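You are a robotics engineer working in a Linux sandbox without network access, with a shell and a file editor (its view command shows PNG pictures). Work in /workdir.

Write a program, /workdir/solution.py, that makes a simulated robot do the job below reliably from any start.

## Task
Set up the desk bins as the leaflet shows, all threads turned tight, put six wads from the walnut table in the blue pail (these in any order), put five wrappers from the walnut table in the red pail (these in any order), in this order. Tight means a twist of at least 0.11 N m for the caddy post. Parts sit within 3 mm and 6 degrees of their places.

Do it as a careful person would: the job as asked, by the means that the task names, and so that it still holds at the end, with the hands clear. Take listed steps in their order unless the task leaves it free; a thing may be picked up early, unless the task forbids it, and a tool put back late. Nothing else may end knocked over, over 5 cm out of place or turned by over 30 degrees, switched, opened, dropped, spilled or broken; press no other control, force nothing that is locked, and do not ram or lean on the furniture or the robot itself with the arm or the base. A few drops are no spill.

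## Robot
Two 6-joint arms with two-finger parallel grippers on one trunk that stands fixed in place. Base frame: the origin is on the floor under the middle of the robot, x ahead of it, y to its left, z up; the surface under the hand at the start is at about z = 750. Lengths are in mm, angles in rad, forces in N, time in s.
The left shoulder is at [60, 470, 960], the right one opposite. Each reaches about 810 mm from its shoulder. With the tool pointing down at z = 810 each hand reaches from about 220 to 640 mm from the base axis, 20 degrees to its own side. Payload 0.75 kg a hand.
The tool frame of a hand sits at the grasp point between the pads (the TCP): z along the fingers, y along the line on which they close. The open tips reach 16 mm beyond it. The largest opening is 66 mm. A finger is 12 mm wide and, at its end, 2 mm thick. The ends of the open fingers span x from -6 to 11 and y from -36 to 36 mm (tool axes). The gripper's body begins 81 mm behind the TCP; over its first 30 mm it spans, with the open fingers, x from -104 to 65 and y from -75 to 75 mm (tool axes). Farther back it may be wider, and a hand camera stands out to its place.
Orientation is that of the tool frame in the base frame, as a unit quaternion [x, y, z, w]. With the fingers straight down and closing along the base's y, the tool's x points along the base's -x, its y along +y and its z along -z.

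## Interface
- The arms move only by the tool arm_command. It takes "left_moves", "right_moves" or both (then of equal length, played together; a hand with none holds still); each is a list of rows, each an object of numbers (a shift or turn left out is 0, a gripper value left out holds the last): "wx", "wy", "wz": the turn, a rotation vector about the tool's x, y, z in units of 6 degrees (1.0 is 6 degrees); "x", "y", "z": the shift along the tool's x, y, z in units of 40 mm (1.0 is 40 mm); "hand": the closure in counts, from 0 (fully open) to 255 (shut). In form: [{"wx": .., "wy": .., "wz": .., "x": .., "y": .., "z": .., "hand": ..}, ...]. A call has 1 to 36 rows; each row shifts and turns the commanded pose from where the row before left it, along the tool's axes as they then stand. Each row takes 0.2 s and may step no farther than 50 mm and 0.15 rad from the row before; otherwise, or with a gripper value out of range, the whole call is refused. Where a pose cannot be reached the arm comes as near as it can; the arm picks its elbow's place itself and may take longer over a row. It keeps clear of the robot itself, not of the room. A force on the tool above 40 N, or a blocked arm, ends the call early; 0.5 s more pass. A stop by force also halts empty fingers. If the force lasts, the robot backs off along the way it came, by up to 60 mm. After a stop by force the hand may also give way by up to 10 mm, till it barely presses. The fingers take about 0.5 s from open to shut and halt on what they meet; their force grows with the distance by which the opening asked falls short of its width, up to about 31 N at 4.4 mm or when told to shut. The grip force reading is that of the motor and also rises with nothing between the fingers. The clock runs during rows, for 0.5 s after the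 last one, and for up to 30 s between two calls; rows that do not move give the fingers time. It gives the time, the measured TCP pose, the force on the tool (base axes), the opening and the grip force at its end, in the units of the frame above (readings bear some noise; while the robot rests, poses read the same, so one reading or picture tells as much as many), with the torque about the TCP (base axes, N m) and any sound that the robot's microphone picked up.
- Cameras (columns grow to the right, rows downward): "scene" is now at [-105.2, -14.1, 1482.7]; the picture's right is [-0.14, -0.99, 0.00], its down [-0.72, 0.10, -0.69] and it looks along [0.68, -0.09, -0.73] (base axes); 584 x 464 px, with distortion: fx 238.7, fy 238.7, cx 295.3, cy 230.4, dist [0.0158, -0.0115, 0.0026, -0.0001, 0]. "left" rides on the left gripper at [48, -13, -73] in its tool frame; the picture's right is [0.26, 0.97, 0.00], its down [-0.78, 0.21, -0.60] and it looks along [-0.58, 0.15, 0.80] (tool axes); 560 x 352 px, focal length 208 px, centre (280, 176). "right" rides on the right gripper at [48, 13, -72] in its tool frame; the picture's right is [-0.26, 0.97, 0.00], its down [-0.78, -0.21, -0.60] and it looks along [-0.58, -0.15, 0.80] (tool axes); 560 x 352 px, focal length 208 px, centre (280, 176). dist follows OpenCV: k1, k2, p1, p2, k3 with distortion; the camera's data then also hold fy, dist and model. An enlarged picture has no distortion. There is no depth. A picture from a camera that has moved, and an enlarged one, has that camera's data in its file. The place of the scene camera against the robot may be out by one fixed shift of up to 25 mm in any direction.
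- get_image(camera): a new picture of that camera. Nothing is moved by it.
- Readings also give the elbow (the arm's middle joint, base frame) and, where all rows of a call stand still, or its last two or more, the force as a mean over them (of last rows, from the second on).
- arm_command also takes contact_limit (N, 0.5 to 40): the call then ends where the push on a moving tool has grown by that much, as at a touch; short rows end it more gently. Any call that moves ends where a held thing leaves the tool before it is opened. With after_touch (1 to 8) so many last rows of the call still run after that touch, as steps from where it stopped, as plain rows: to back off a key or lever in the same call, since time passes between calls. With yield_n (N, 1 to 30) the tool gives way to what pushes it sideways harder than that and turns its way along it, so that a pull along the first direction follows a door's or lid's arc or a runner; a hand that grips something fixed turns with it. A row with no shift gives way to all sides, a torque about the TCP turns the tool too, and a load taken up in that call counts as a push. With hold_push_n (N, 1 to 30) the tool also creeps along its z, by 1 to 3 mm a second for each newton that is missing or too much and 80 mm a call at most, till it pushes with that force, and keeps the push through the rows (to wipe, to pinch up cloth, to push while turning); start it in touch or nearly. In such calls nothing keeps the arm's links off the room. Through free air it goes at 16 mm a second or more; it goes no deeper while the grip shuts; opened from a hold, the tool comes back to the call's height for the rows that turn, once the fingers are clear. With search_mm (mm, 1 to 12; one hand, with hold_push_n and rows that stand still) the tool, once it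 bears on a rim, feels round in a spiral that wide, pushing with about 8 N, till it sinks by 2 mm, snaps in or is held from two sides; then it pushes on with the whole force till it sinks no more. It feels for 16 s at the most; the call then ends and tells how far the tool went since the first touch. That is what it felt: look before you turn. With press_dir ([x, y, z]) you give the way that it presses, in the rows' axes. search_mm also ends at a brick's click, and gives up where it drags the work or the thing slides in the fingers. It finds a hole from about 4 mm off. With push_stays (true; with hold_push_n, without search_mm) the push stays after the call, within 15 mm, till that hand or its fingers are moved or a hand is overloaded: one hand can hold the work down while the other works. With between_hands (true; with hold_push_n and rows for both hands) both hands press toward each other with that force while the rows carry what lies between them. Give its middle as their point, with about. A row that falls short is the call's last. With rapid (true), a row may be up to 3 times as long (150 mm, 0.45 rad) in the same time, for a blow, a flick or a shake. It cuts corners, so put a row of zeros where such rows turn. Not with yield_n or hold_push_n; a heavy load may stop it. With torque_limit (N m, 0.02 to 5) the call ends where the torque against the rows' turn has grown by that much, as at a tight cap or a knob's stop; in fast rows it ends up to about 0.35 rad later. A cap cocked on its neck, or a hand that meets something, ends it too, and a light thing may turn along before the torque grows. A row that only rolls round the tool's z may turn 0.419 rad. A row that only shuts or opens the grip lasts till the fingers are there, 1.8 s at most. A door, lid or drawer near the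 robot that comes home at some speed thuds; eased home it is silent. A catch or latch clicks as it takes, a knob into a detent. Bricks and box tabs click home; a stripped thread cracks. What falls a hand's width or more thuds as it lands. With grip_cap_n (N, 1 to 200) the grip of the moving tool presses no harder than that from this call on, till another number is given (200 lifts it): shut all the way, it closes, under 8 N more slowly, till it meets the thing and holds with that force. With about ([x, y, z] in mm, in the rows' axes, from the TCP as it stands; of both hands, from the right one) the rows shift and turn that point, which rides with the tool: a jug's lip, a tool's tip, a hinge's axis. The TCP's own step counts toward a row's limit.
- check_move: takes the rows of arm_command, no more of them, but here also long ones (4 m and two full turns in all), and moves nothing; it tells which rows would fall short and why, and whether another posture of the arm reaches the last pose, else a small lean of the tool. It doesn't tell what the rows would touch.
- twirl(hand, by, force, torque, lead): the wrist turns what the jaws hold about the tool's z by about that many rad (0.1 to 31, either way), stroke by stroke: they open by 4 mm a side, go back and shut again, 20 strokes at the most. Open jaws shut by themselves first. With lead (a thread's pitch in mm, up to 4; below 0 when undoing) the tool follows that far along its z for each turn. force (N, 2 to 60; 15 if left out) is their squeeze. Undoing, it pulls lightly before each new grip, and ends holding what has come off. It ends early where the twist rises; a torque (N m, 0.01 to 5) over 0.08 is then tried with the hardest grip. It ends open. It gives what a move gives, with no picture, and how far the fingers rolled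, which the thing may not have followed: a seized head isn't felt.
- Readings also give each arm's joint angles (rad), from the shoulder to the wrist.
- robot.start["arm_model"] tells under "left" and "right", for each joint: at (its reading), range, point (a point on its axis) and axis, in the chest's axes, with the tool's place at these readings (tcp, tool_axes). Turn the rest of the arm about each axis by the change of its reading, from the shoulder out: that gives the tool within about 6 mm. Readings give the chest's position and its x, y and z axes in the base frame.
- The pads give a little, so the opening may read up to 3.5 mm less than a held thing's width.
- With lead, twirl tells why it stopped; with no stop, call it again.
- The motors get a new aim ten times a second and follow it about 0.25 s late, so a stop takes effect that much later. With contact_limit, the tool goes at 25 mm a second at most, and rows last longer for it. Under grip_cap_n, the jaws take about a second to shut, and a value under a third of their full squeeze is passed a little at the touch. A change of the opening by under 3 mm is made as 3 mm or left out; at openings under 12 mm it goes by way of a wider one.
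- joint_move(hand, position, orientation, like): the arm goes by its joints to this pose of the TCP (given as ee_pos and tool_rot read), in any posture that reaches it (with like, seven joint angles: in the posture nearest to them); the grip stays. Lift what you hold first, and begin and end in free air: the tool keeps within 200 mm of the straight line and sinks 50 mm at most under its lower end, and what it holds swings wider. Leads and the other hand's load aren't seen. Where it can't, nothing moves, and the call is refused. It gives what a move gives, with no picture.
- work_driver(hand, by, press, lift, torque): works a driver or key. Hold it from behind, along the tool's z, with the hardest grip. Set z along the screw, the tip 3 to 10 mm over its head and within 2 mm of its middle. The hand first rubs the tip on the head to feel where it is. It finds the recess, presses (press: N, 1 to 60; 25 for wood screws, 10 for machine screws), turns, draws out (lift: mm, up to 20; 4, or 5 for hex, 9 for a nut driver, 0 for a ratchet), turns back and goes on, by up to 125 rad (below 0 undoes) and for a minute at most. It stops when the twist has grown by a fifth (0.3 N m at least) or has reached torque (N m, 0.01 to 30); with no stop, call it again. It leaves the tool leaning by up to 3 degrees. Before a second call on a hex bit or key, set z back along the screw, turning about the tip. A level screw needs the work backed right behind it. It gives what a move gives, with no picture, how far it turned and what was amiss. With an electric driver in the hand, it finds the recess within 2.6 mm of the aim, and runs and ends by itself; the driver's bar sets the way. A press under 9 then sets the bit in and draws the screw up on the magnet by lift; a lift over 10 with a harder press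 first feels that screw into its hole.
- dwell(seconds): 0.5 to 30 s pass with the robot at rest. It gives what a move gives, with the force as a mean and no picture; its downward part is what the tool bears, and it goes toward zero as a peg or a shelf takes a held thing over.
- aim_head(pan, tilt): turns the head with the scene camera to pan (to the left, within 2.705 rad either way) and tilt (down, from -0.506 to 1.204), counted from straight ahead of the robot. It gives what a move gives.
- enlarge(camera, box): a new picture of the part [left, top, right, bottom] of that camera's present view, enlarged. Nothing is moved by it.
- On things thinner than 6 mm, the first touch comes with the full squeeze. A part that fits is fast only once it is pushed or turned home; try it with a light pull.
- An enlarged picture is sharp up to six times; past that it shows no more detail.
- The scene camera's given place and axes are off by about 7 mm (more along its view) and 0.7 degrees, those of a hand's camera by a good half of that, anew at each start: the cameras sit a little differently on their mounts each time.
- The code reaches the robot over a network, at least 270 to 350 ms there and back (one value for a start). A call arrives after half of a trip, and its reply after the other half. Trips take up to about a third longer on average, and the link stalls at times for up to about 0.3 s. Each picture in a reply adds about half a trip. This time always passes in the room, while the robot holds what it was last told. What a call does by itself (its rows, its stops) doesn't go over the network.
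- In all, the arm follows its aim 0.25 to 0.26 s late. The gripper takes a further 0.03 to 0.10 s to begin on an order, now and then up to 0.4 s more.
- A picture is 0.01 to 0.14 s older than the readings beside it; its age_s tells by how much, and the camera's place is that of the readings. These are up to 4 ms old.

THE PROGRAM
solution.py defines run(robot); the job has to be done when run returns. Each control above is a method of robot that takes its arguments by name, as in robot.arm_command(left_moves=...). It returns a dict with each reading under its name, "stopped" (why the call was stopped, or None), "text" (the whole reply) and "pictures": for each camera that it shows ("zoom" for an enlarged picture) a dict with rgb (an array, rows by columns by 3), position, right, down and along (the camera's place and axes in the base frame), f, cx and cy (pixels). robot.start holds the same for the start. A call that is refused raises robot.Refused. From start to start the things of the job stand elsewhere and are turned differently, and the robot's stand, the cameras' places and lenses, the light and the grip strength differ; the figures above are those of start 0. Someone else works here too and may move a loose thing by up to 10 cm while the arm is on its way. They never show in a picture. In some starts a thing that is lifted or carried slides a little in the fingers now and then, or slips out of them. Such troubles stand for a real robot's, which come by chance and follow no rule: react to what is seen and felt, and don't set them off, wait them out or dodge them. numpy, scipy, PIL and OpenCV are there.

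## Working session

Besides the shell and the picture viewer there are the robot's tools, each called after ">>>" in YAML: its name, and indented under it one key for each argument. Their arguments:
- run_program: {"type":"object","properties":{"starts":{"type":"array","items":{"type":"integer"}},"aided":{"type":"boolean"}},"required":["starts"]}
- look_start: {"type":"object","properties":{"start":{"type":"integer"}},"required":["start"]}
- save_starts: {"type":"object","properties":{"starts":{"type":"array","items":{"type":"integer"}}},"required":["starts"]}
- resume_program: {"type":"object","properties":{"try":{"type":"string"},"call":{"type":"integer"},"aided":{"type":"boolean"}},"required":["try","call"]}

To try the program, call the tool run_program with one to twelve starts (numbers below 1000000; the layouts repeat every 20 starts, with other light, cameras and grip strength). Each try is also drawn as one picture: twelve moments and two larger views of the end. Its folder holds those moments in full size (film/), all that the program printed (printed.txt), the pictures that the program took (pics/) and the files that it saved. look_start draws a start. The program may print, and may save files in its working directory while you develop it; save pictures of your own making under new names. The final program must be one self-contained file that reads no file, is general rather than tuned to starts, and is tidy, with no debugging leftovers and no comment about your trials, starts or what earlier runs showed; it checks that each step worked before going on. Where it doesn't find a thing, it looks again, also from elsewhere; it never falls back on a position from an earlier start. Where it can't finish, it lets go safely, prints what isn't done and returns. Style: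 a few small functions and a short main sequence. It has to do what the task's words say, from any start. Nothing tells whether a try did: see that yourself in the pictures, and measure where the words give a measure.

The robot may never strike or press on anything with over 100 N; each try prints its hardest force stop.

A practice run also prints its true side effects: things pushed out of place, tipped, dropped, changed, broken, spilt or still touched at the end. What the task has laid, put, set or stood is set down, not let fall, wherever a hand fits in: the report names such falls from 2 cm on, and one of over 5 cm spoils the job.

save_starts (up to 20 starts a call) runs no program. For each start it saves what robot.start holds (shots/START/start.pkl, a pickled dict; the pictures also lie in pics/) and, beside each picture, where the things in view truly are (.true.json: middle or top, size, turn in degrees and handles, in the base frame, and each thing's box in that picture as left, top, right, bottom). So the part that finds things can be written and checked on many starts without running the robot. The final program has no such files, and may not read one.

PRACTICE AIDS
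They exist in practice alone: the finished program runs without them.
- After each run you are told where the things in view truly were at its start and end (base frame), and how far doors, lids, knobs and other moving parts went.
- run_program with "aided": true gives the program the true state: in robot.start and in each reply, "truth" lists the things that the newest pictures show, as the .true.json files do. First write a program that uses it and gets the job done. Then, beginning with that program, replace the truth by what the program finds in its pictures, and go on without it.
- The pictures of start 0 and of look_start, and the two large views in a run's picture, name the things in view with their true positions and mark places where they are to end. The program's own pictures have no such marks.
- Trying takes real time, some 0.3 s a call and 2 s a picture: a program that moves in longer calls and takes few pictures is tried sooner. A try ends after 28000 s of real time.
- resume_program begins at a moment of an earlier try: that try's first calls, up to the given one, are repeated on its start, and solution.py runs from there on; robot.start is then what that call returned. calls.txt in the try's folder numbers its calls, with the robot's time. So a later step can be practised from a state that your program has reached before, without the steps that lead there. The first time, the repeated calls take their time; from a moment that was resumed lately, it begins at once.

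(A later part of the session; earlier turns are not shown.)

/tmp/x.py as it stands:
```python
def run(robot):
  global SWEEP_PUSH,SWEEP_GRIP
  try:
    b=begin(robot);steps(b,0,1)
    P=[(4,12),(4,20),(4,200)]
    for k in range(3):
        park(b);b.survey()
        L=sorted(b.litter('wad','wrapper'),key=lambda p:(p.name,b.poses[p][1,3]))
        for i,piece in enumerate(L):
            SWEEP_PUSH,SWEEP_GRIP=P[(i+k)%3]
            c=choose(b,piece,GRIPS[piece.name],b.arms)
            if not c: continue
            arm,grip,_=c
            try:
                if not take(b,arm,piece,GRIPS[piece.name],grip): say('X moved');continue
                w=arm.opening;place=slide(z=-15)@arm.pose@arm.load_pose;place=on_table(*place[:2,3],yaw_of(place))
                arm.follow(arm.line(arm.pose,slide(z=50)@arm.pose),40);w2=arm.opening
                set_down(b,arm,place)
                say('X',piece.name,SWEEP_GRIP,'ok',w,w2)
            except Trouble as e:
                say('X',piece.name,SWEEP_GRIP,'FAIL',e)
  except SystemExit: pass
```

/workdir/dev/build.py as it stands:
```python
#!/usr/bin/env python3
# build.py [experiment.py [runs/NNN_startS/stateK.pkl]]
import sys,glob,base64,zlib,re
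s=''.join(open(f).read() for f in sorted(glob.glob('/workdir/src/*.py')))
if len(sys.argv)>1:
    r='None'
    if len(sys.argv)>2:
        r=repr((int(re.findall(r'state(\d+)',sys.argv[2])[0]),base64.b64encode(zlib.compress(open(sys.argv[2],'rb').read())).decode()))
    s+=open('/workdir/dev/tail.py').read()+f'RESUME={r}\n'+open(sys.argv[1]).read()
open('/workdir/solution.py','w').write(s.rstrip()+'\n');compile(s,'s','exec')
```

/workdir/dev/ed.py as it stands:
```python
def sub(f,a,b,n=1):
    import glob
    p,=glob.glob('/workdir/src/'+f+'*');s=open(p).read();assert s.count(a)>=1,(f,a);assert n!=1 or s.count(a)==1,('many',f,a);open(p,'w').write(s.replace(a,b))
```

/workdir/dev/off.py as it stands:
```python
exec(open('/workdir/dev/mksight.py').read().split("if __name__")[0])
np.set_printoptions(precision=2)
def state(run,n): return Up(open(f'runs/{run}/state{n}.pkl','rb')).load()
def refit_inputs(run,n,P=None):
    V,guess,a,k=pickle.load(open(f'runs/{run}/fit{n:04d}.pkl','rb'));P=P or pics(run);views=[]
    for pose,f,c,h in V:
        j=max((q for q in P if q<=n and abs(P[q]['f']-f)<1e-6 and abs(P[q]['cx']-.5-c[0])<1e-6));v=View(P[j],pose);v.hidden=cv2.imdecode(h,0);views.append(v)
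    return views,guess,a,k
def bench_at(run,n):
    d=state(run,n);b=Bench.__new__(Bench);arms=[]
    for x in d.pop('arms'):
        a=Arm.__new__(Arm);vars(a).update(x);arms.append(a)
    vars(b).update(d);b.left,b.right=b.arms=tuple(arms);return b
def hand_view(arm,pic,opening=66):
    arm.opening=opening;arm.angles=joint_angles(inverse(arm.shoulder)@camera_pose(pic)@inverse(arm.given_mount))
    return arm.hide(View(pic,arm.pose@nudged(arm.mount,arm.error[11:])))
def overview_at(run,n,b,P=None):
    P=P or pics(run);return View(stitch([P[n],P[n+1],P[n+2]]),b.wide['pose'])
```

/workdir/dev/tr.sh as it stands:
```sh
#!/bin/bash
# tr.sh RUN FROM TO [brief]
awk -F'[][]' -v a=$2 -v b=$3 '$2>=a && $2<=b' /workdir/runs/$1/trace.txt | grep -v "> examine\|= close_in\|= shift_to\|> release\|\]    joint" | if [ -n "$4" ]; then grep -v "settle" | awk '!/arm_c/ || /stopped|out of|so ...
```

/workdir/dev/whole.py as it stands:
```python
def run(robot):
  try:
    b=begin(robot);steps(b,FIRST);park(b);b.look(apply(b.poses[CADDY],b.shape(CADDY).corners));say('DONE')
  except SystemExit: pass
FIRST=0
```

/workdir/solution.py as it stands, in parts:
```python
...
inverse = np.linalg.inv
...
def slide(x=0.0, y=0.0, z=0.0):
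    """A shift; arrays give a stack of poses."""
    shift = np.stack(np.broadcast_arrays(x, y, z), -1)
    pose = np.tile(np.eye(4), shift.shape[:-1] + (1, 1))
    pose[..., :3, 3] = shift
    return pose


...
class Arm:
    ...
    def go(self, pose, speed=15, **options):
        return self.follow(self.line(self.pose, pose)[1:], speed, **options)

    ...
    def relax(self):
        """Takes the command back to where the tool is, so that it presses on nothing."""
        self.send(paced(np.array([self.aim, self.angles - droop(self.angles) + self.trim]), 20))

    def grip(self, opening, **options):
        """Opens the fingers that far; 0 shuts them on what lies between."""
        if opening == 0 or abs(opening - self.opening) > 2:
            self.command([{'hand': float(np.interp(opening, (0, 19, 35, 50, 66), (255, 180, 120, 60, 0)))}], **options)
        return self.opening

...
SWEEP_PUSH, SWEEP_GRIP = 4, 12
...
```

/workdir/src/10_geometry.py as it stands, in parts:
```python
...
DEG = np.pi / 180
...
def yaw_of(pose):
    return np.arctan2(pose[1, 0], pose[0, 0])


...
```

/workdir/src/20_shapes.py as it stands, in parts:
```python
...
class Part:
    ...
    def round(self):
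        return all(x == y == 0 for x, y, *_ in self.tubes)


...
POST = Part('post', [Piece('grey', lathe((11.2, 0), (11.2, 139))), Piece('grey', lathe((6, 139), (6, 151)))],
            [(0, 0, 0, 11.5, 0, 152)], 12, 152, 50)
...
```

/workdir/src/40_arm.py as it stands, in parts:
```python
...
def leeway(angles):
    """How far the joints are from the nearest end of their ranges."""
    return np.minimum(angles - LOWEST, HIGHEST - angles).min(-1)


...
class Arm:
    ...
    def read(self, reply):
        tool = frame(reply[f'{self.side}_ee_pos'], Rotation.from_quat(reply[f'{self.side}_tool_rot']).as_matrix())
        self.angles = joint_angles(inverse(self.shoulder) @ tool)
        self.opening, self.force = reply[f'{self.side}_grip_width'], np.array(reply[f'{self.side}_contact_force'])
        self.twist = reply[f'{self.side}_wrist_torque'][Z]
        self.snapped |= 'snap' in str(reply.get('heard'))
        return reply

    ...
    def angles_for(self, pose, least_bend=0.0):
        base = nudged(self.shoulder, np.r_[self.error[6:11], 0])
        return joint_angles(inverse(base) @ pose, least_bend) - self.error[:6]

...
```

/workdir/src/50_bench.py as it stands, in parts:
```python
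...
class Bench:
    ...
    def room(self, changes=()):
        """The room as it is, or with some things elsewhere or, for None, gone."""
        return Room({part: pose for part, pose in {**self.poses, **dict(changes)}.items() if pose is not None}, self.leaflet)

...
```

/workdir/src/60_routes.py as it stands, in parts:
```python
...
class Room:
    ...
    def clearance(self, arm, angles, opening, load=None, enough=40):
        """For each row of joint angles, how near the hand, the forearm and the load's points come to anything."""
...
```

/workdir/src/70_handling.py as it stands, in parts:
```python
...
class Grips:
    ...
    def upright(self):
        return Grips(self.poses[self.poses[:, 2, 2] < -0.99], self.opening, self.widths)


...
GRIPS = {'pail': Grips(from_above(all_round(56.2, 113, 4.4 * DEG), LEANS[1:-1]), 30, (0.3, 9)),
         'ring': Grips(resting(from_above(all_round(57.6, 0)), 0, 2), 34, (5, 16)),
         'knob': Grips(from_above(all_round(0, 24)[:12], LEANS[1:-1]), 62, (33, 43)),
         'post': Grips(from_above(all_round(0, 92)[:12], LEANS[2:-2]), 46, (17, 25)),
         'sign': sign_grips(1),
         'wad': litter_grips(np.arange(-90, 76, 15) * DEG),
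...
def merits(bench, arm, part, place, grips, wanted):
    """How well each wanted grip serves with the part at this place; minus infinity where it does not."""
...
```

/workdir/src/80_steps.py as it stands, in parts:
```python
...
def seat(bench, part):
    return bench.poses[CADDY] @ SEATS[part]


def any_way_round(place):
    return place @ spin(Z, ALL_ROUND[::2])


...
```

```bash
cd /workdir; cat > /tmp/e.py <<'E'
import sys;sys.path.insert(0,'dev')
from ed import sub
sub('70',"""    if grips.sweep:
        arm.go(slide(z=-3) @ arm.pose, 4, push=SWEEP_PUSH)
    arm.load, arm.load_pose = part, inverse(arm.pose) @ bench.poses.pop(part)
    arm.grip(0, grip_cap_n=SWEEP_GRIP if grips.sweep else 200)
    if grips.sweep:
        arm.relax()
        arm.grip(0)
""","""    if grips.sweep:
        sweep_up(arm)
    arm.load, arm.load_pose = part, inverse(arm.pose) @ bench.poses.pop(part)
    arm.grip(0, grip_cap_n=SWEEP_PUSH if grips.sweep else 200)
""")
sub('70',"def close_in(",'''def sweep_up(arm):
    """Shuts the fingers gently with their tips on the table, to catch a thing that is widest at its foot."""
    for _ in range(3):
        if arm.force[Z] < 4.5:
            arm.go(slide(z=-1.5) @ arm.pose, 4)
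    arm.grip(0, grip_cap_n=SWEEP_GRIP)
    arm.relax()


def close_in(''')
E
python3 /tmp/e.py
sed -i 's/P=\[(4,12),(4,20),(4,200)\]/P=[(20,12),(200,12),(16,16)]/; s/piece.name,SWEEP_GRIP,/piece.name,f"{SWEEP_GRIP}-{SWEEP_PUSH}",/' /tmp/x.py; cp /tmp/x.py dev/xlit.py
python3 dev/build.py /tmp/x.py; sed -i 's/^def say(\*a): log(.##.,\*a);print(f.\[{SPY.n}\].,\*a)/def say(*a): log("##",*a)/' solution.py; grep -n "^def say" solution.py
```

```text
1861:def say(*a): log("##",*a)
```

>>> run_program:
  starts: [36,37,38,39]
  aided: true

```text
start 36: the program ran to its end; ended at 952 s after 567 calls; force stops 0; side effects: none; picture: runs/054_start36/film.png
truly, at the start (base frame, mm): bin caddy middle [578.0, -4.0, 765.0], turned -92.0 degrees; blue pail middle [613.0, 228.0, 810.0], turned -84.0 degrees; blue sign middle [339.0, -352.0, 779.0], turned -93.0 degrees; red pail middle [612.0, -289.0, 810.0], turned -5.0 degrees; red sign middle [304.0, -350.0, 779.0], turned -93.0 degrees; caddy post middle [374.0, -353.0, 834.0], turned 87.0 degrees; carrying knob middle [460.0, 440.0, 767.0], turned 117.0 degrees; yellow pail ring middle [780.0, 423.0, 758.0], turned -106.0 degrees; green pail ring middle [595.0, -478.0, 758.0], turned -75.0 degrees; wad middle [332.0, 330.0, 761.0], turned 63.0 degrees; wad middle [346.0, -442.0, 763.0], turned 155.0 degrees; wad middle [396.0, 112.0, 763.0], turned -31.0 degrees; wad middle [337.0, -55.0, 762.0], turned -136.0 degrees; wad middle [318.0, 238.0, 762.0], turned -4.0 degrees; wad middle [330.0, 24.0, 763.0], turned -64.0 degrees; wrapper middle [360.0, -214.0, 759.0], turned 109.0 degrees
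truly, at the end (base frame, mm): bin caddy middle [578.0, -4.0, 765.0], turned -92.0 degrees; blue pail middle [613.0, 228.0, 810.0], turned -84.0 degrees; blue sign middle [339.0, -352.0, 779.0], turned -93.0 degrees; red pail middle [612.0, -289.0, 810.0], turned -5.0 degrees; red sign middle [304.0, -350.0, 779.0], turned -93.0 degrees; caddy post middle [374.0, -353.0, 834.0], turned 87.0 degrees; carrying knob middle [460.0, 440.0, 767.0], turned 117.0 degrees; yellow pail ring middle [780.0, 423.0, 758.0], turned -106.0 degrees; green pail ring middle [595.0, -478.0, 758.0], turned -75.0 degrees; wad middle [349.0, -443.0, 763.0], turned 154.0 degrees; wad middle [330.0, -44.0, 762.0], turned -140.0 degrees; wad middle [325.0, 30.0, 763.0], turned -60.0 degrees; wad middle [391.0, 113.0, 763.0], turned -22.0 degrees; wad middle [322.0, 232.0, 762.0], turned -5.0 degrees; wad middle [326.0, 333.0, 761.0], turned 59.0 degrees; wrapper middle [477.0, -259.0, 760.0], turned 26.0 degrees

start 37: the program ran to its end; ended at 772 s after 473 calls; force stops 1, the hardest at 40 N; side effects: none; picture: runs/054_start37/film.png
truly, at the start (base frame, mm): bin caddy middle [499.0, 137.0, 765.0], turned -75.0 degrees; blue pail middle [595.0, 381.0, 810.0], turned -86.0 degrees; blue sign middle [477.0, -308.0, 779.0], turned -101.0 degrees; red pail middle [595.0, -105.0, 810.0], turned -90.0 degrees; red sign middle [442.0, -302.0, 779.0], turned -101.0 degrees; caddy post middle [511.0, -315.0, 834.0], turned 79.0 degrees; carrying knob middle [439.0, 533.0, 767.0], turned 95.0 degrees; yellow pail ring middle [553.0, 656.0, 758.0], turned 162.0 degrees; green pail ring middle [620.0, -258.0, 758.0], turned -91.0 degrees; wad middle [735.0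, 432.0, 761.0], turned -47.0 degrees; wad middle [478.0, -402.0, 763.0], turned -172.0 degrees; wad middle [422.0, -160.0, 762.0], turned 4.0 degrees; wad middle [376.0, -280.0, 763.0], turned 178.0 degrees; wad middle [558.0, 518.0, 762.0], turned 61.0 degrees; wad middle [360.0, 429.0, 763.0], turned -124.0 degrees; wrapper middle [442.0, 411.0, 760.0], turned -102.0 degrees
truly, at the end (base frame, mm): bin caddy middle [499.0, 137.0, 765.0], turned -75.0 degrees; blue pail middle [595.0, 381.0, 810.0], turned -86.0 degrees; blue sign middle [477.0, -308.0, 779.0], turned -101.0 degrees; red pail middle [595.0, -105.0, 810.0], turned -90.0 degrees; red sign middle [442.0, -302.0, 779.0], turned -101.0 degrees; caddy post middle [511.0, -315.0, 834.0], turned 79.0 degrees; carrying knob middle [439.0, 533.0, 767.0], turned 95.0 degrees; yellow pail ring middle [553.0, 656.0, 758.0], turned 162.0 degrees; green pail ring middle [620.0, -258.0, 758.0], turned -91.0 degrees; wad middle [472.0, -411.0, 763.0], turned -171.0 degrees; wad middle [382.0, -277.0, 763.0], turned 179.0 degrees; wad middle [418.0, -158.0, 762.0], turned 5.0 degrees; wad middle [362.0, 430.0, 763.0], turned -127.0 degrees; wrapper middle [297.0, 220.0, 759.0], turned 84.0 degrees; wrapper middle [284.0, 330.0, 760.0], turned -90.0 degrees; wrapper middle [437.0, 419.0, 760.0], turned -92.0 degrees

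start 38: the program ran to its end; ended at 920 s after 544 calls; force stops 0; side effects: none; picture: runs/054_start38/film.png
truly, at the start (base frame, mm): bin caddy middle [560.0, -64.0, 765.0], turned -92.0 degrees; blue pail middle [631.0, 233.0, 810.0], turned 83.0 degrees; blue sign middle [445.0, -480.0, 779.0], turned -77.0 degrees; red pail middle [595.0, -305.0, 810.0], turned -90.0 degrees; red sign middle [411.0, -488.0, 779.0], turned -77.0 degrees; caddy post middle [479.0, -472.0, 834.0], turned 103.0 degrees; carrying knob middle [519.0, 252.0, 767.0], turned -67.0 degrees; yellow pail ring middle [620.0, 456.0, 758.0], turned 49.0 degrees; green pail ring middle [597.0, -489.0, 758.0], turned -82.0 degrees; wad middle [426.0, 99.0, 763.0], turned -164.0 degrees; wad middle [433.0, -66.0, 763.0], turned 93.0 degrees; wad middle [362.0, 340.0, 762.0], turned 39.0 degrees; wad middle [283.0, -421.0, 762.0], turned -67.0 degrees; wad middle [298.0, 70.0, 761.0], turned 0.0 degrees; wad middle [481.0, -327.0, 763.0], turned 105.0 degrees; wrapper middle [512.0, 158.0, 760.0], turned 11.0 degrees
truly, at the end (base frame, mm): bin caddy middle [560.0, -64.0, 765.0], turned -92.0 degrees; blue pail middle [631.0, 233.0, 810.0], turned 83.0 degrees; blue sign middle [445.0, -480.0, 779.0], turned -77.0 degrees; red pail middle [595.0, -305.0, 810.0], turned -90.0 degrees; red sign middle [411.0, -488.0, 779.0], turned -77.0 degrees; caddy post middle [479.0, -472.0, 834.0], turned 103.0 degrees; carrying knob middle [519.0, 252.0, 767.0], turned -67.0 degrees; yellow pail ring middle [620.0, 456.0, 758.0], turned 49.0 degrees; green pail ring middle [597.0, -489.0, 758.0], turned -82.0 degrees; wad middle [294.0, -414.0, 762.0], turned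 -60.0 degrees; wad middle [481.0, -327.0, 763.0], turned 116.0 degrees; wad middle [411.0, -72.0, 762.0], turned 68.0 degrees; wad middle [295.0, 68.0, 761.0], turned 1.0 degrees; wad middle [421.0, 100.0, 763.0], turned -163.0 degrees; wad middle [362.0, 345.0, 762.0], turned 38.0 degrees; wrapper middle [306.0, -212.0, 760.0], turned -43.0 degrees

start 39: the program ran to its end; ended at 925 s after 532 calls; force stops 1, the hardest at 40 N; side effects: none; picture: runs/054_start39/film.png
truly, at the start (base frame, mm): bin caddy middle [549.0, -165.0, 765.0], turned -93.0 degrees; blue pail middle [634.0, 78.0, 810.0], turned -163.0 degrees; blue sign middle [445.0, -542.0, 779.0], turned -100.0 degrees; red pail middle [667.0, -406.0, 810.0], turned -78.0 degrees; red sign middle [411.0, -536.0, 779.0], turned -100.0 degrees; caddy post middle [480.0, -548.0, 834.0], turned 80.0 degrees; carrying knob middle [311.0, 253.0, 767.0], turned 12.0 degrees; yellow pail ring middle [720.0, 292.0, 758.0], turned -65.0 degrees; green pail ring middle [664.0, -601.0, 758.0], turned -129.0 degrees; wad middle [353.0, -372.0, 762.0], turned 125.0 degrees; wad middle [346.0, -266.0, 763.0], turned -19.0 degrees; wad middle [337.0, -587.0, 763.0], turned -158.0 degrees; wad middle [490.0, 124.0, 762.0], turned -113.0 degrees; wad middle [415.0, -152.0, 763.0], turned -15.0 degrees; wad middle [545.0, 405.0, 761.0], turned -171.0 degrees; wrapper middle [348.0, -488.0, 760.0], turned 87.0 degrees
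truly, at the end (base frame, mm): bin caddy middle [549.0, -165.0, 765.0], turned -93.0 degrees; blue pail middle [634.0, 78.0, 810.0], turned -163.0 degrees; blue sign middle [445.0, -542.0, 779.0], turned -100.0 degrees; red pail middle [667.0, -406.0, 810.0], turned -78.0 degrees; red sign middle [411.0, -536.0, 779.0], turned -100.0 degrees; caddy post middle [480.0, -548.0, 834.0], turned 80.0 degrees; carrying knob middle [311.0, 253.0, 767.0], turned 12.0 degrees; yellow pail ring middle [720.0, 292.0, 758.0], turned -65.0 degrees; green pail ring middle [664.0, -601.0, 758.0], turned -129.0 degrees; wad middle [324.0, -601.0, 763.0], turned 179.0 degrees; wad middle [354.0, -373.0, 762.0], turned 128.0 degrees; wad middle [347.0, -270.0, 763.0], turned -17.0 degrees; wad middle [420.0, -147.0, 763.0], turned -12.0 degrees; wad middle [486.0, 129.0, 762.0], turned -113.0 degrees; wad middle [540.0, 401.0, 761.0], turned -169.0 degrees; wrapper middle [289.0, -125.0, 760.0], turned -51.0 degrees
```

```bash
cd /workdir; cat runs/054_*/trace.txt | grep -a "## X" | awk '{print $4,$5,$6,($6=="FAIL"? $8" "$9" "$10" "$11:"")}' | sort | uniq -c; grep -a "passed its limit" runs/054_*/trace.txt | cut -c1-140; grep -ah "grip_cap_n': 12" runs/054_*/trace.txt | sed 's/.*F=\[//; s/\] w=/ /' | awk '{printf "%s/%s ",$3,$4}'
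```

```text
      3 moved   
     23 wad 12-20 ok 
     23 wad 12-200 ok 
     23 wad 16-16 ok 
      1 wrapper 12-20 FAIL wrapper has slipped out
     14 wrapper 12-20 ok 
      1 wrapper 12-200 FAIL wrapper did not come
      1 wrapper 12-200 FAIL wrapper has slipped out
     14 wrapper 12-200 ok 
      1 wrapper 16-16 FAIL wrapper has slipped out
     14 wrapper 16-16 ok 
runs/054_start37/trace.txt:[423]    arm_c l n=5  p=[307.2  78.9 782.2] F=[-1.6  2.4  8.2] w=13.3 t=691.6 stopped in row 5 (left hand): the f
runs/054_start39/trace.txt:[491]    arm_c r n=1 {'grip_cap_n': 200} p=[ 299.9 -127.6  769.2] F=[-0.8 -2.   1.5] w=30.8 t=856.4 stopped in ro
19.1/53.0 5.1/30.6 4.6/31.7 15.4/33.4 2.7/37.6 8.3/38.4 8./36.3 12.3/37.4 6.3/32.3 4./30.6 2.9/31.4 20.2/60.0 5.9/37.4 10.2/40.5 11.2/36.7 6.1/31.4 7.9/32.9 21./41.0 17.5/41.4 14.6/39.3 9.8/40.5 13.8/40.3 4.3/27.6 17.7/29.1 8.8/32.2 13.3/38.5 0.5/36.7 11.2/39.8 5.5/31.2 5./29.1 4./39.8 13./36.4 12.2/36.4 4.1/28.1 5.6/30.4 7./31.7 0.5/38.0 8.7/38.5 10.5/37.7 18./40.8 9.1/31.0 6.1/28.5 3.6/28.3 11.1/39.6 6.2/38.9 11.8/37.4 19.7/50.2 0.4/29.2 8.6/28.9 7.1/32.2 14.3/39.6 2.6/36.3 7.4/35.5 10.4/33.4 3.7/29.7 3.9/28.9 15.8/32.5 4.1/38.7 7.9/32.2 18.7/33.5 4.8/29.2 1.3/31.0 3./38.9 11.9/36.5 18.6/47.5 5.4/28.6 5.1/28.8 3.8/29.9 22.7/50.9 9.6/36.2 8.3/38.5 3.9/32.0 12.1/29.3 7.1/30.8 3.9/28.4 15.2/37.3 0.7/34.7 
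```

```bash
cd /workdir; cat > /tmp/e.py <<'E'
import sys;sys.path.insert(0,'dev')
from ed import sub
sub('70',"SWEEP_PUSH, SWEEP_GRIP = 4, 12\n","")
sub('70',"grip_cap_n=SWEEP_GRIP","grip_cap_n=12")
sub('70',"grip_cap_n=SWEEP_PUSH if","grip_cap_n=20 if")
sub('70',"""
    With sweep, the fingertips shut gently and stay on the table, to catch a thing that is widest at its foot.
    \"\"\"""","\"\"\"")
sub('70',"""and each pose's cost.
\"\"\"""","""and each pose's cost.\"\"\"""")
E
python3 /tmp/e.py; python3 dev/build.py dev/whole.py; head -c 600 dev/mksight.py; cat > /tmp/t.py <<'E'
exec(open('/workdir/dev/off.py').read())
b=bench_at('052_start39',251)
for p,q in b.poses.items(): print(p.name,q[:3,3].round(),round(yaw_of(q)/DEG))
g=GRIPS['post'].upright()
m=merits(b,b.right,POST,b.poses[POST],g,np.ones(len(g.poses)));print(m)
a=b.right.angles_for(b.poses[POST]@g.poses[:,None]@slide(z=[0,-25,-65]));print(leeway(a).min(1))
print(b.room().clearance(b.right,a,46,enough=12).reshape(-1,3).min(1))
s=any_way_round(seat(b,POST))
print(merits(b,b.right,POST,s[0],g,np.ones(len(g.poses))))
a=b.right.angles_for(s[0]@g.poses[:,None]@slide(z=[0,-25,-65]));print(leeway(a).min(1),a[0])
E
python3 /tmp/t.py
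```

```text
exec(open('/workdir/dev/lib.py').read())
import json,os
exec(open('/workdir/dev/tail.py').read().replace("open('trace.txt','w')","open('/dev/null','w')"));fit=_fit
def pics(run):
    calls=[int(l.split()[0]) for l in open(f'runs/{run}/calls.txt') if 'enlarge' in l]
    P=sorted(glob.glob(f'runs/{run}/pics/*_zoom.png'),key=lambda f:int(os.path.basename(f).split('_')[0]))
    out={}
    for c,f in zip(calls[len(calls)-len(P):],P):
        j=json.load(open(f[:-4]+'.json'));j['rgb']=cv2.imread(f)[:,:,::-1].copy();out[c]=j
    return out
if __name__=='__main__':
  D=[]
  for run,st in (('023_start0rack [ 443. -553.  750.] -100
caddy [343.   2. 750.] -90
blue pail [629.  70. 750.] 0
red pail [ 662. -415.  750.] 0
yellow ring [715. 284. 750.] 0
green ring [ 659. -609.  750.] 0
knob [308. 245. 750.] 0
red sign [ 408. -547.  758.] -100
blue sign [ 442. -552.  758.] -100
post [ 476. -558.  758.] 0
wad [ 290. -319.  750.] 136
wad [ 335. -597.  750.] 160
wad [335. 330. 750.] 61
wrapper [ 339. -495.  750.] 78
wad [ 346. -380.  750.] 140
wad [393. 304. 750.] -152
wrapper [ 427. -373.  750.] 117
wrapper [ 518. -377.  750.] 135
wrapper [ 539. -467.  750.] 137
wad [533. 393. 750.] -152
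wrapper [ 658. -164.  750.] 100
[1.57 1.14 1.57 1.57 1.57 1.57 1.57 1.57 1.57 1.57 1.57 1.57 1.57 1.57 1.57 1.57 1.57 1.57 1.57 1.57 1.43 1.57 -inf 1.57]
[ 0.76  0.09  0.76  0.35  0.76  0.61  0.76  0.76  0.76  0.76  0.76  0.76  0.76  0.76  0.76  0.76  0.76  0.76  0.49  0.76  0.23  0.76 -0.03  0.76]
[11.61 11.61 11.61 11.61 11.61 11.61 11.61 11.61 11.61 11.61 11.61 11.61 11.61 11.61 11.61 11.61 11.61 11.61 11.61 11.61 11.61 11.61 11.61 11.61]
[-inf -inf -inf -inf -inf -inf -inf -inf -inf -inf -inf -inf -inf -inf -inf -inf -inf -inf -inf -inf -inf -inf -inf -inf]
[-0.03 -0.03 -0.03 -0.03 -0.03 -0.03 -0.03 -0.03 -0.03 -0.03 -0.03 -0.03 -0.03 -0.03 -0.03 -0.03 -0.03 -0.03 -0.03 -0.03 -0.03 -0.04 -0.03 -0.03] [[ 1.03  1.14  0.54 -0.1   1.5   2.55]
 [ 1.03  1.12  0.48 -0.1   1.57  2.55]
 [ 1.03  1.13  0.33 -0.1   1.72  2.55]]
```

```bash
cd /workdir; dev/tr.sh 052_start37 140 243 | cut -c1-175 | grep -v "settle\|> push_down"
```

```text
[140] arm_c r n=6 p=[ 511.5 -312. 911.7] F=[ 3.1 1.1 -2.7] w=20.8 t=295.6
[140] > put_in right <[359.1 1.9 766. ] y-48.3 t0.0> 14
[141] arm_c r n=36 p=[380.2 -23.1 907.5] F=[-3.8 -6.1 -2.2] w=20.8 t=303.7
[142] arm_c r n=5 p=[352.4 4.6 884.7] F=[-0.1 0.6 0.9] w=20.8 t=305.5
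[144] fit post <[361.2 2.7 791.1] y-48.1 t0.4> d [ 1.4 0.6 -2.9 -0.1 -0.3 -0. ] share 0.74
[146] fit caddy <[345.1 1.7 750. ] y-88.2 t0.0> d [-0.1 0.1 0. 0. 0. 0.1] share 0.91
[147] arm_c r n=1 p=[351.5 5.1 881.3] F=[-0.6 -0.4 1.5] w=20.8 t=308.6
[148] arm_c r n=11 p=[352.2 4.7 877.9] F=[-0.4 -0.6 -0.4] w=20.8 t=311.6
[149] arm_c r n=1 p=[351. 2.7 874.6] F=[ 4.1 5.8 -1.3] w=20.8 t=312.6
[150] arm_c r n=6 p=[351.6 3.4 864.1] F=[0.9 0. 1.5] w=20.8 t=314.6
[151] arm_c r n=2 p=[351.7 3.6 864.1] F=[1.1 1.1 0.6] w=20.8 t=315.9
[151] = push_down right <[359.1 2.1 766. ] y-48.2 t0.0> 6 3 -> 5.15 0.0s
[151] = put_in right <[359.1 1.9 766. ] y-48.3 t0.0> 14 -> <[359.1 2.1 766. ] y-48.2 t0.0> 0.3s
[151] > screw_tight right
[152] arm_c r n=20 {'torque_limit': 0.06} p=[350.6 3.7 862.2] F=[-1.2 -3. -3.7] w=20.8 t=321.1
[153] arm_c r n=1 p=[350.6 3.6 862.3] F=[ 1.9 1.7 -0.4] w=35.6 t=322.3
[154] arm_c r n=16 p=[351.1 4.7 863.4] F=[4. 4.2 0.1] w=35.6 t=326.4
[155] arm_c r n=1 p=[352.1 4. 863.4] F=[1.3 2.7 0.4] w=20.8 t=327.6
[156] arm_c r n=21 {'torque_limit': 0.06} p=[350.6 3.9 862.8] F=[-1. -0.7 0. ] w=20.8 t=333.1
[157] arm_c r n=1 p=[350.5 3.9 864.2] F=[-1. -2.7 0.2] w=35.6 t=334.3
[158] arm_c r n=16 p=[350.8 4.1 864.6] F=[-2.6 -4.1 -0.9] w=35.6 t=338.3
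[159] arm_c r n=1 p=[351.6 3.6 864.8] F=[1.9 2.5 1.9] w=20.5 t=339.5
[160] arm_c r n=21 {'torque_limit': 0.06} p=[350.3 4. 863.7] F=[-2.3 -3.8 0.5] w=20.8 t=346.9
[161] arm_c r n=1 p=[349.8 4.5 864.5] F=[0.8 0.8 0.3] w=35.6 t=348.1
[162] arm_c r n=16 p=[350.3 4.9 864.5] F=[ 3.2 5.7 -0.7] w=35.6 t=352.1
[163] arm_c r n=1 p=[351.3 2.8 864.6] F=[-5.2 -7.1 0.2] w=20.5 t=353.3
[164] arm_c r n=21 {'torque_limit': 0.06} p=[350.4 4.5 863.3] F=[2.9 5.2 1.7] w=20.5 t=361.1
[165] arm_c r n=1 p=[349.6 4.3 863.6] F=[-0.4 -1.7 -0.8] w=36.4 t=362.4
[166] arm_c r n=16 p=[350.2 4.8 865.5] F=[0.3 0.9 0.4] w=36.4 t=366.4
[167] arm_c r n=1 p=[351.6 4.2 865.4] F=[2.6 2.9 2.1] w=20.3 t=367.6
[168] arm_c r n=21 {'torque_limit': 0.06} p=[350.1 5.2 864.6] F=[3.3 5. 4.9] w=20.3 t=375.4
[169] arm_c r n=1 p=[349.6 5.4 864.7] F=[-0.5 -1.1 -0.8] w=36.4 t=376.7
[170] arm_c r n=16 p=[350. 5.1 863.6] F=[2.7 5. 0.8] w=36.4 t=380.7
[171] arm_c r n=1 p=[351.1 3.9 863.4] F=[3.8 6.5 3.3] w=20.5 t=381.9
[172] arm_c r n=21 {'torque_limit': 0.06} p=[351.7 2. 863.2] F=[-2.7 -4.6 -0.2] w=20.5 t=383.9 stopped in row 4 (right hand): the torque grew by the amount asked
[173] arm_c r n=3 p=[351.8 1.9 863.2] F=[-1.4 -3. -0.3] w=20.5 t=385.3
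[174] arm_c r n=3 p=[351.8 1.7 863.1] F=[0.9 0.2 3.8] w=20.5 t=386.7
[175] arm_c r n=3 p=[351.8 1.5 863.1] F=[-0.5 -4. 2.1] w=20.5 t=388.1
[175] = screw_tight right -> 29.35 0.1s
[176] arm_c r n=1 p=[351.8 1.6 863.1] F=[2. 2.5 7.1] w=20.5 t=389.1
[177] arm_c r n=1 p=[352.4 1.4 863.2] F=[-1.8 -2. -0.1] w=46.5 t=390.4
[178] arm_c r n=4 p=[352.4 0.4 902.3] F=[ 0.5 1.4 -2.2] w=46.5 t=391.9
[179] arm_c r n=24 p=[ 286.6 -520.3 1078.8] F=[3.4 0. 1.3] w=46.5 t=397.6
[184] fit caddy <[346.3 1.6 750. ] y-92.7 t0.0> d [ 1.2 -0. -0. 0. -0. -4.5] share 0.14
[185] fit caddy <[343.5 6.3 750. ] y-112.2 t0.0> d [0.3 0.2 0. 0. 0. 0.1] share 0.92
[186] fit post <[357.5 1. 766. ] y-112.2 t0.0> d [ 1. -0. -0. 0. 0. -0.] share 1.00
[186] checkpoint screw the post tight 186
[186] STEP snap the knob on
[186] > pick_for knob . left a(12, 4, 4)
[186] > close_in left knob . <[ 0. 0. 24.] y105.0 t10.0>
[187] arm_c l n=10 p=[437.9 540.2 839.7] F=[-1.5 -0.8 0.7] w=66.0 t=405.7
[188] fit knob <[442.5 537. 750. ] y-0.0 t0.0> d [-0.8 -1.1 0. -0. -0. -0. ] share 1.00
[188] = examine left knob -> True 0.0s
[189] arm_c l n=1 p=[438.8 540.9 839.2] F=[0.2 0.5 1. ] w=61.9 t=407.7
[190] arm_c l n=3 p=[436.7 534. 799.4] F=[ 0.5 -0.2 1.7] w=61.9 t=409.1
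[191] arm_c l n=4 {'contact_limit': 10} p=[437.6 528.4 772.3] F=[0.9 0.3 1.4] w=61.9 t=411.1
[192] arm_c l n=1 {'grip_cap_n': 200} p=[437.4 528.2 771.9] F=[ 0.2 -0.4 0.9] w=36.4 t=412.8
[193] arm_c l n=5 p=[437.9 528.2 786.6] F=[-0.4 0. -3. ] w=36.4 t=414.6
[193] > put_in left <[356.5 1.1 906. ] y37.8 t0.0> 11 6
[194] arm_c l n=28 p=[348.9 0.5 954.9] F=[ 0.3 -0.8 1.6] w=36.4 t=421.3
[196] fit knob <[355.1 -0.2 927.7] y38.1 t12.3> d [ 1.4 -2. -5.2 -3.3 11.8 -0. ] share 0.74
[198] fit caddy <[343.6 6.3 750. ] y-112.2 t0.0> d [ 0.1 -0. -0. -0. -0. -0. ] share 0.90
[199] arm_c l n=3 p=[341.7 -2.1 945.1] F=[ 3.2 -7.2 -1. ] w=36.4 t=424.8
[200] arm_c l n=11 p=[345.5 -0.9 948.8] F=[-0.1 1.4 -0.9] w=36.4 t=427.8
[201] arm_c l n=1 p=[345.4 -0.6 948.8] F=[-1.3 1.5 -0.1] w=36.4 t=428.8
[202] arm_c l n=5 p=[345.7 -1.4 938.8] F=[-0.2 -2. 8.2] w=36.4 t=430.6
[203] arm_c l n=3 p=[345.7 -1.3 938.8] F=[ 1.2 -2.6 13.1] w=36.4 t=432.0
[203] = push_down left <[356.6 1. 906. ] y37.8 t0.0> 3 6 -> 5.58 0.0s
[203] = put_in left <[356.5 1.1 906. ] y37.8 t0.0> 11 6 -> <[356.6 1. 906. ] y37.8 t0.0> 0.5s
[203] > snap_home left <[349.3 0.3 933.9] y140.4 t19.6>
[204] arm_c l n=3 p=[345.8 -1.5 938.7] F=[-2. 1.3 22.1] w=36.4 t=433.4
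[205] arm_c l n=3 p=[344.9 -1. 937.4] F=[-1. 1.4 27.3] w=36.1 t=434.8
[206] arm_c l n=2 p=[341.1 0.9 924.5] F=[-2.9 2.9 25.3] w=34.1 t=436.6
[207] arm_c l n=4 p=[340.9 1.3 924.5] F=[-1.9 3.4 18.3] w=34.1 t=438.2
[208] arm_c l n=6 p=[340.7 1.4 924.3] F=[-0.8 -0.6 27. ] w=34.1 t=440.2
[209] arm_c l n=3 p=[340.1 1.6 924.3] F=[-0.7 0.8 -1.3] w=33.8 t=441.6
[209] = snap_home left <[349.3 0.3 933.9] y140.4 t19.6> -> False 0.0s
[210] arm_c l n=8 p=[344. 0. 955.9] F=[ 1.2 -0.7 -2.1] w=33.8 t=444.0
[210] ## trouble mount_knob : the knob does not snap home
[210] checkpoint trouble 210
[210] > recover
[211] arm_c l n=1 p=[344.3 0.1 956.5] F=[-0.3 -1.1 -2.4] w=33.8 t=445.0
[215] fit caddy <[343.6 6.3 750. ] y-112.2 t0.0> d [-0.1 0. 0. -0. -0. 0. ] share 0.89
[215] > pick_for knob . left a(12, 4, 4)
[215] > put_in left <[356.5 1. 906. ] y7.8 t0.0> 11 6
[216] arm_c l n=7 p=[344.3 0.8 958.4] F=[ 0.3 -1.4 1.3] w=33.8 t=449.7
[218] fit knob <[360. -12.3 930.1] y7.4 t20.9> d [ 5. -11.2 -2.6 -21.1 -1.3 -0. ] share 0.50
[218] fit knob <[357.6 -17. 929.1] y6.5 t30.8> d [-2.4 -4.7 -1. -9. 9.3 -0. ] share 0.53
[220] fit caddy <[343.6 6.3 750. ] y-112.2 t0.0> d [ 0. 0. 0. -0. 0. -0.] share 0.87
[221] arm_c l n=5 p=[337.2 0.2 958.9] F=[-2.8 6. -1.2] w=33.8 t=453.7
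[222] arm_c l n=11 p=[337.3 2.1 954.1] F=[-1.8 2.4 -2.7] w=33.8 t=456.7
[223] arm_c l n=11 p=[340.2 -0.5 966.8] F=[-2.9 7.4 -1. ] w=33.8 t=459.7
[224] arm_c l n=11 p=[339.2 0.5 961.6] F=[-2.2 7.4 -1.7] w=33.8 t=462.8
[225] arm_c l n=1 p=[339.8 0.6 957.3] F=[ 0.2 -2.4 1.2] w=33.8 t=463.8
[226] arm_c l n=4 p=[339.9 1.3 943.4] F=[ 1.4 -3.2 0.4] w=33.8 t=465.4
[227] arm_c l n=2 p=[337.9 0.6 944.7] F=[-3.1 8. -2. ] w=33.8 t=466.7
[227] = push_down left <[356.6 1. 906. ] y7.8 t0.0> 3 6 -> 1.89 0.0s
[227] = put_in left <[356.5 1. 906. ] y7.8 t0.0> 11 6 -> <[356.6 1. 906. ] y7.8 t0.0> 0.4s
[227] > snap_home left <[343.7 2.5 940.9] y107.5 t28.3>
[228] arm_c l n=4 p=[335.4 1.6 930.7] F=[ 1.6 -2.4 1.2] w=33.8 t=468.2
[229] arm_c l n=7 p=[334.1 3. 927. ] F=[-2.3 5.9 1.5] w=33.8 t=470.4
[230] arm_c l n=9 p=[334. 3.2 926.9] F=[ 0.6 -2.4 10.5] w=33.8 t=473.1
[231] arm_c l n=10 p=[334.1 2.8 926.8] F=[-2.4 4.8 16.4] w=33.8 t=475.9
[232] arm_c l n=9 p=[333.8 2.8 926.3] F=[-2.2 6.2 21.7] w=34.1 t=478.5
[233] arm_c l n=2 p=[333.8 2.7 926.2] F=[ 1.2 -6. 5.2] w=34.1 t=479.7
[233] = snap_home left <[343.7 2.5 940.9] y107.5 t28.3> -> False 0.0s
[234] arm_c l n=11 p=[340.7 1.9 961.9] F=[-2.2 4.5 -1.6] w=34.1 t=482.7
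[234] ## trouble mount_knob : the knob does not snap home
[234] checkpoint trouble 234
[234] > recover
[235] arm_c l n=1 p=[340.5 2.2 962.3] F=[-1.2 5.6 -1.4] w=34.1 t=483.8
[239] fit caddy <[343.6 6.3 750. ] y-112.2 t0.0> d [-0. -0. 0. -0. -0. -0.] share 0.87
[239] > pick_for knob . left a(12, 4, 4)
[239] > put_in left <[356.5 1. 906. ] y-112.2 t0.0> 11 6
[240] arm_c l n=20 p=[356.8 11.4 958.8] F=[ 1.1 -0.4 1.2] w=34.1 t=491.1
[242] fit knob <[354.7 -0.1 921.9] y-112.3 t3.1> d [-1. -2.9 -6.9 2.4 0.5 -0. ] share 0.25
[242] fit knob <[354.4 0.2 921.3] y-112.3 t4.6> d [-0.3 0.3 -0.6 1.5 0.1 0. ] share 0.27
[242] ! put_in the knob is not seen in the hand
[242] ## trouble mount_knob : the knob is not seen in the hand
[242] checkpoint trouble 242
[242] > recover
[243] arm_c l n=1 p=[357.2 11.7 958.2] F=[ 0.2 -1. 1.3] w=33.8 t=493.2
```

```bash
cd /workdir; python3 dev/pic.py 052_start37:f196,f218,f242 2; python3 - <<'E'
import cv2;m=cv2.imread('/tmp/m.png');print(m.shape)
E
```

```text
(1137, 960, 3)
```

View /tmp/m.png

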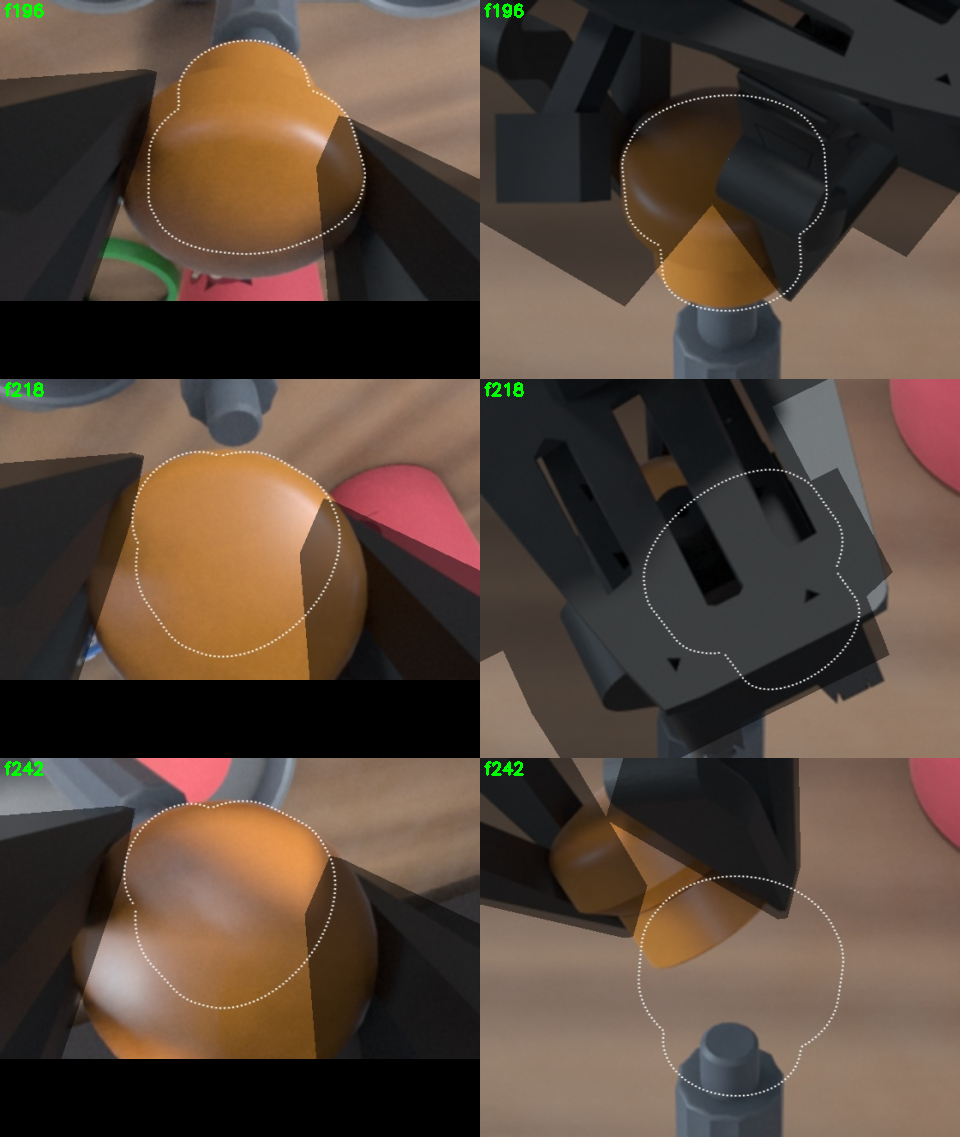

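```bash
cd /workdir; for p in knob post "blue pail" "red pail" ring sign; do for f in runs/04[0-9]_* runs/05[0-2]_*; do grep -a "fit .*$p <" $f/trace.txt | while read l; do n=$(echo $l | sed 's/^\[\([0-9]*\)\].*/\1/'); [ -f $f/fit$(printf %04d $n)_1.jpg ] && echo "${f#runs/} $l" | sed 's/ \+/ /g; s/_start/_/; s/ fit//; s/<\[[^]]*\] y[-0-9.]* //'; done; done | tail -14; done
```

```text
052_37 [196] knob t12.3> d [ 1.4 -2. -5.2 -3.3 11.8 -0. ] share 0.74
052_37 [218] knob t20.9> d [ 5. -11.2 -2.6 -21.1 -1.3 -0. ] share 0.50
052_37 [218] knob t30.8> d [-2.4 -4.7 -1. -9. 9.3 -0. ] share 0.53
052_37 [242] knob t3.1> d [-1. -2.9 -6.9 2.4 0.5 -0. ] share 0.25
052_37 [242] knob t4.6> d [-0.3 0.3 -0.6 1.5 0.1 0. ] share 0.27
052_37 [250] knob t3.0> d [ 0.6 -1. -3.9 0.4 2.7 0. ] share 0.64
052_37 [273] knob t1.3> d [ 2.9 -1.5 -3.7 -1.2 -0.8 0. ] share 0.84
052_37 [297] knob t2.0> d [ 0. -0.9 -2.8 1.4 1.4 -0. ] share 0.27
052_37 [297] knob t11.2> d [-1.2 4. -0.8 8.8 3. -0. ] share 0.26
052_37 [304] knob t0.5> d [ 0.4 -1.1 -3. -0.1 -0.3 0. ] share 0.28
052_37 [304] knob t2.7> d [-0.7 1.3 -0.6 1.8 2.3 -0. ] share 0.24
052_37 [311] knob t0.7> d [-0. -1.4 -2.7 -0.9 0.5 -0. ] share 0.26
052_37 [311] knob t10.9> d [-1.5 4.7 -0.9 10.6 3.8 -0. ] share 0.29
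052_38 [307] knob t4.5> d [-1.1 -2. -2.5 0.5 4.5 -0. ] share 0.78
049_32 [197] post t4.8> d [ 2.3 1.1 -3.5 1.8 -4.5 0. ] share 0.63
049_33 [198] post t1.0> d [ 0.5 -2.5 -1. -0.6 -0.7 0. ] share 0.63
049_34 [201] post t1.6> d [ 0.3 -0.8 -0.6 -0.2 -1.6 -0. ] share 0.68
049_35 [233] post t1.5> d [ 1.2 -0.5 -2.5 -0.3 -1.4 -0. ] share 0.75
052_37 [144] post t0.4> d [ 1.4 0.6 -2.9 -0.1 -0.3 -0. ] share 0.74
052_38 [254] post t3.1> d [-1.5 -1.1 -1.4 -0.5 3. 0. ] share 0.57
049_32 [278] blue pail t1.7> d [ 1. 0.5 -4.6 1.2 -1.1 0. ] share 0.79
049_32 [290] blue pail t1.0> d [-1.3 -1.3 0.7 -0.3 0.9 0. ] share 0.75
049_33 [280] blue pail t0.9> d [-1.5 1.1 -0.7 0.5 -0.7 -0. ] share 0.84
049_33 [291] blue pail t1.5> d [ 3. 2. -0.2 1.1 -1.2 0. ] share 0.81
049_34 [313] blue pail t0.8> d [-4.4 -0.9 0.4 0.5 0.5 -0. ] share 0.77
049_34 [324] blue pail t2.0> d [-1.7 3.7 -0.4 1.6 1.2 -0. ] share 0.73
049_35 [338] blue pail t0.5> d [ 0. 2.6 -0.4 0.2 -0.1 0. ] share 0.93
049_35 [349] blue pail t0.2> d [-1.4 0.8 -0.1 0.1 0.3 -0. ] share 0.97
052_38 [360] blue pail t1.3> d [-2.8 -0.2 0.1 -1. -0.2 0. ] share 0.89
052_38 [371] blue pail t0.4> d [-0.5 -0.8 -0.3 -0.1 -0.5 0. ] share 0.90
049_32 [312] red pail t1.5> d [-2.2 -0.4 -2.3 0.7 1.3 0. ] share 0.91
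049_32 [324] red pail t0.1> d [-0.1 -0.5 -0.2 -0.2 0.2 -0. ] share 0.84
049_33 [313] red pail t0.2> d [-0.2 -3.2 0.7 -0.2 -0.2 -0. ] share 0.95
049_33 [325] red pail t1.7> d [-0.3 -0.7 -0.1 -0.6 1.4 0. ] share 0.90
049_34 [346] red pail t0.6> d [ 1.3 -4.9 0.8 -0. -0.4 -0. ] share 0.97
049_34 [358] red pail t0.6> d [ 0.8 -0.6 0.4 -0.3 -0.6 0. ] share 0.88
049_35 [371] red pail t1.9> d [ 4.1 3.4 1.1 2. 0.1 -0. ] share 0.94
049_35 [384] red pail t0.6> d [ 0.4 0.6 0.4 0.4 -0.1 -0. ] share 0.94
052_38 [394] red pail t0.2> d [ 0.1 -0.9 -0.6 0.3 -0.1 0. ] share 0.99
052_38 [407] red pail t0.5> d [-1.1 -0.1 0.7 0.3 0.3 0. ] share 0.97
050_34 [586] yellow ring t9.1> d [-0.2 0.8 0.9 -1.1 -0.5 0. ] share 0.96
050_34 [598] yellow ring t5.0> d [-1. 0.3 4.7 -4.9 0.1 0. ] share 0.98
050_34 [607] yellow ring t8.9> d [ -4.1 -1. -15.9 -7.4 15.2 -0. ] share 0.96
050_34 [642] yellow ring t3.0> d [-0.4 1.6 1.7 2.3 -1.7 0. ] share 0.99
050_34 [676] green ring t8.1> d [-0.1 -0.5 -2. 0. -0.1 0. ] share 0.97
050_34 [690] green ring t0.7> d [-0.3 0.3 1. 0.7 -0.4 0. ] share 0.97
052_38 [447] yellow ring t6.5> d [-0.9 -1.9 3.5 -2.4 -0.9 0. ] share 0.98
052_38 [462] yellow ring t1.3> d [-1.1 -0.7 -0.8 -0.1 1. -0. ] share 0.96
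052_38 [502] yellow ring t12.7> d [ -1.7 -2.6 7.6 -12.6 -12.9 0. ] share 0.50
052_38 [502] yellow ring t30.8> d [ -6. -3. 18.2 -6.9 -16.7 -0. ] share 1.00
052_38 [517] yellow ring t8.9> d [-3.9 -1.8 2. -8.5 4.9 0. ] share 0.38
052_38 [517] yellow ring t5.8> d [ 4.5 0.8 0.4 7. 1.8 -0. ] share 0.97
052_38 [527] yellow ring t8.0> d [-1.3 -1.1 -0.5 0.3 -0.4 -0. ] share 0.98
052_38 [542] yellow ring t1.5> d [-0.5 0.4 -0.6 -0.1 0.5 -0. ] share 0.98
045_3 [539] red sign t0.2> d [-0.4 0.6 -0. 0.1 0.4 -0.2] share 0.85
045_3 [549] red sign t10.0> d [ 0.4 4.1 4.6 9.7 -0.5 -1.2] share 1.00
046_3 [533] red sign t0.4> d [-1.5 0.6 2. 0.2 -0.1 0.2] share 0.84
046_3 [543] red sign t0.1> d [-0.9 0.1 0.8 -0.1 -0. 0.1] share 1.00
046_3 [566] blue sign t1.0> d [-1.9 -0.4 3.6 1.2 -0.7 0.9] share 0.89
046_3 [584] blue sign t1.0> d [-0.5 0.1 -0.1 -0.6 -0.7 -0.2] share 0.77
046_3 [597] blue sign t0.4> d [-1.2 0.8 -0.7 0.7 0.6 0.1] share 1.00
049_33 [439] red sign t1.2> d [ 1.2 0.5 3.2 0.3 -0.5 -0. ] share 0.99
049_33 [449] red sign t10.0> d [ 1.3 4.4 4.2 9.2 -0.8 -1.2] share 1.00
050_34 [725] red sign t8.3> d [ 0.6 1.7 1.3 0.4 -0.4 0.1] share 0.82
050_34 [737] red sign t0.5> d [-0.5 0.1 -0.2 0. -0.1 0.1] share 1.00
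051_34 [765] blue sign t5.7> d [ 3.4 -0.3 1.2 -5.2 0.2 -4.3] share 0.87
051_34 [784] blue sign t1.4> d [ 1.1 4.3 0.9 6.4 -0.9 0.7] share 0.62
051_34 [799] blue sign t0.8> d [-0.7 0.6 -0.4 -0.1 -1. -0.6] share 1.00
```

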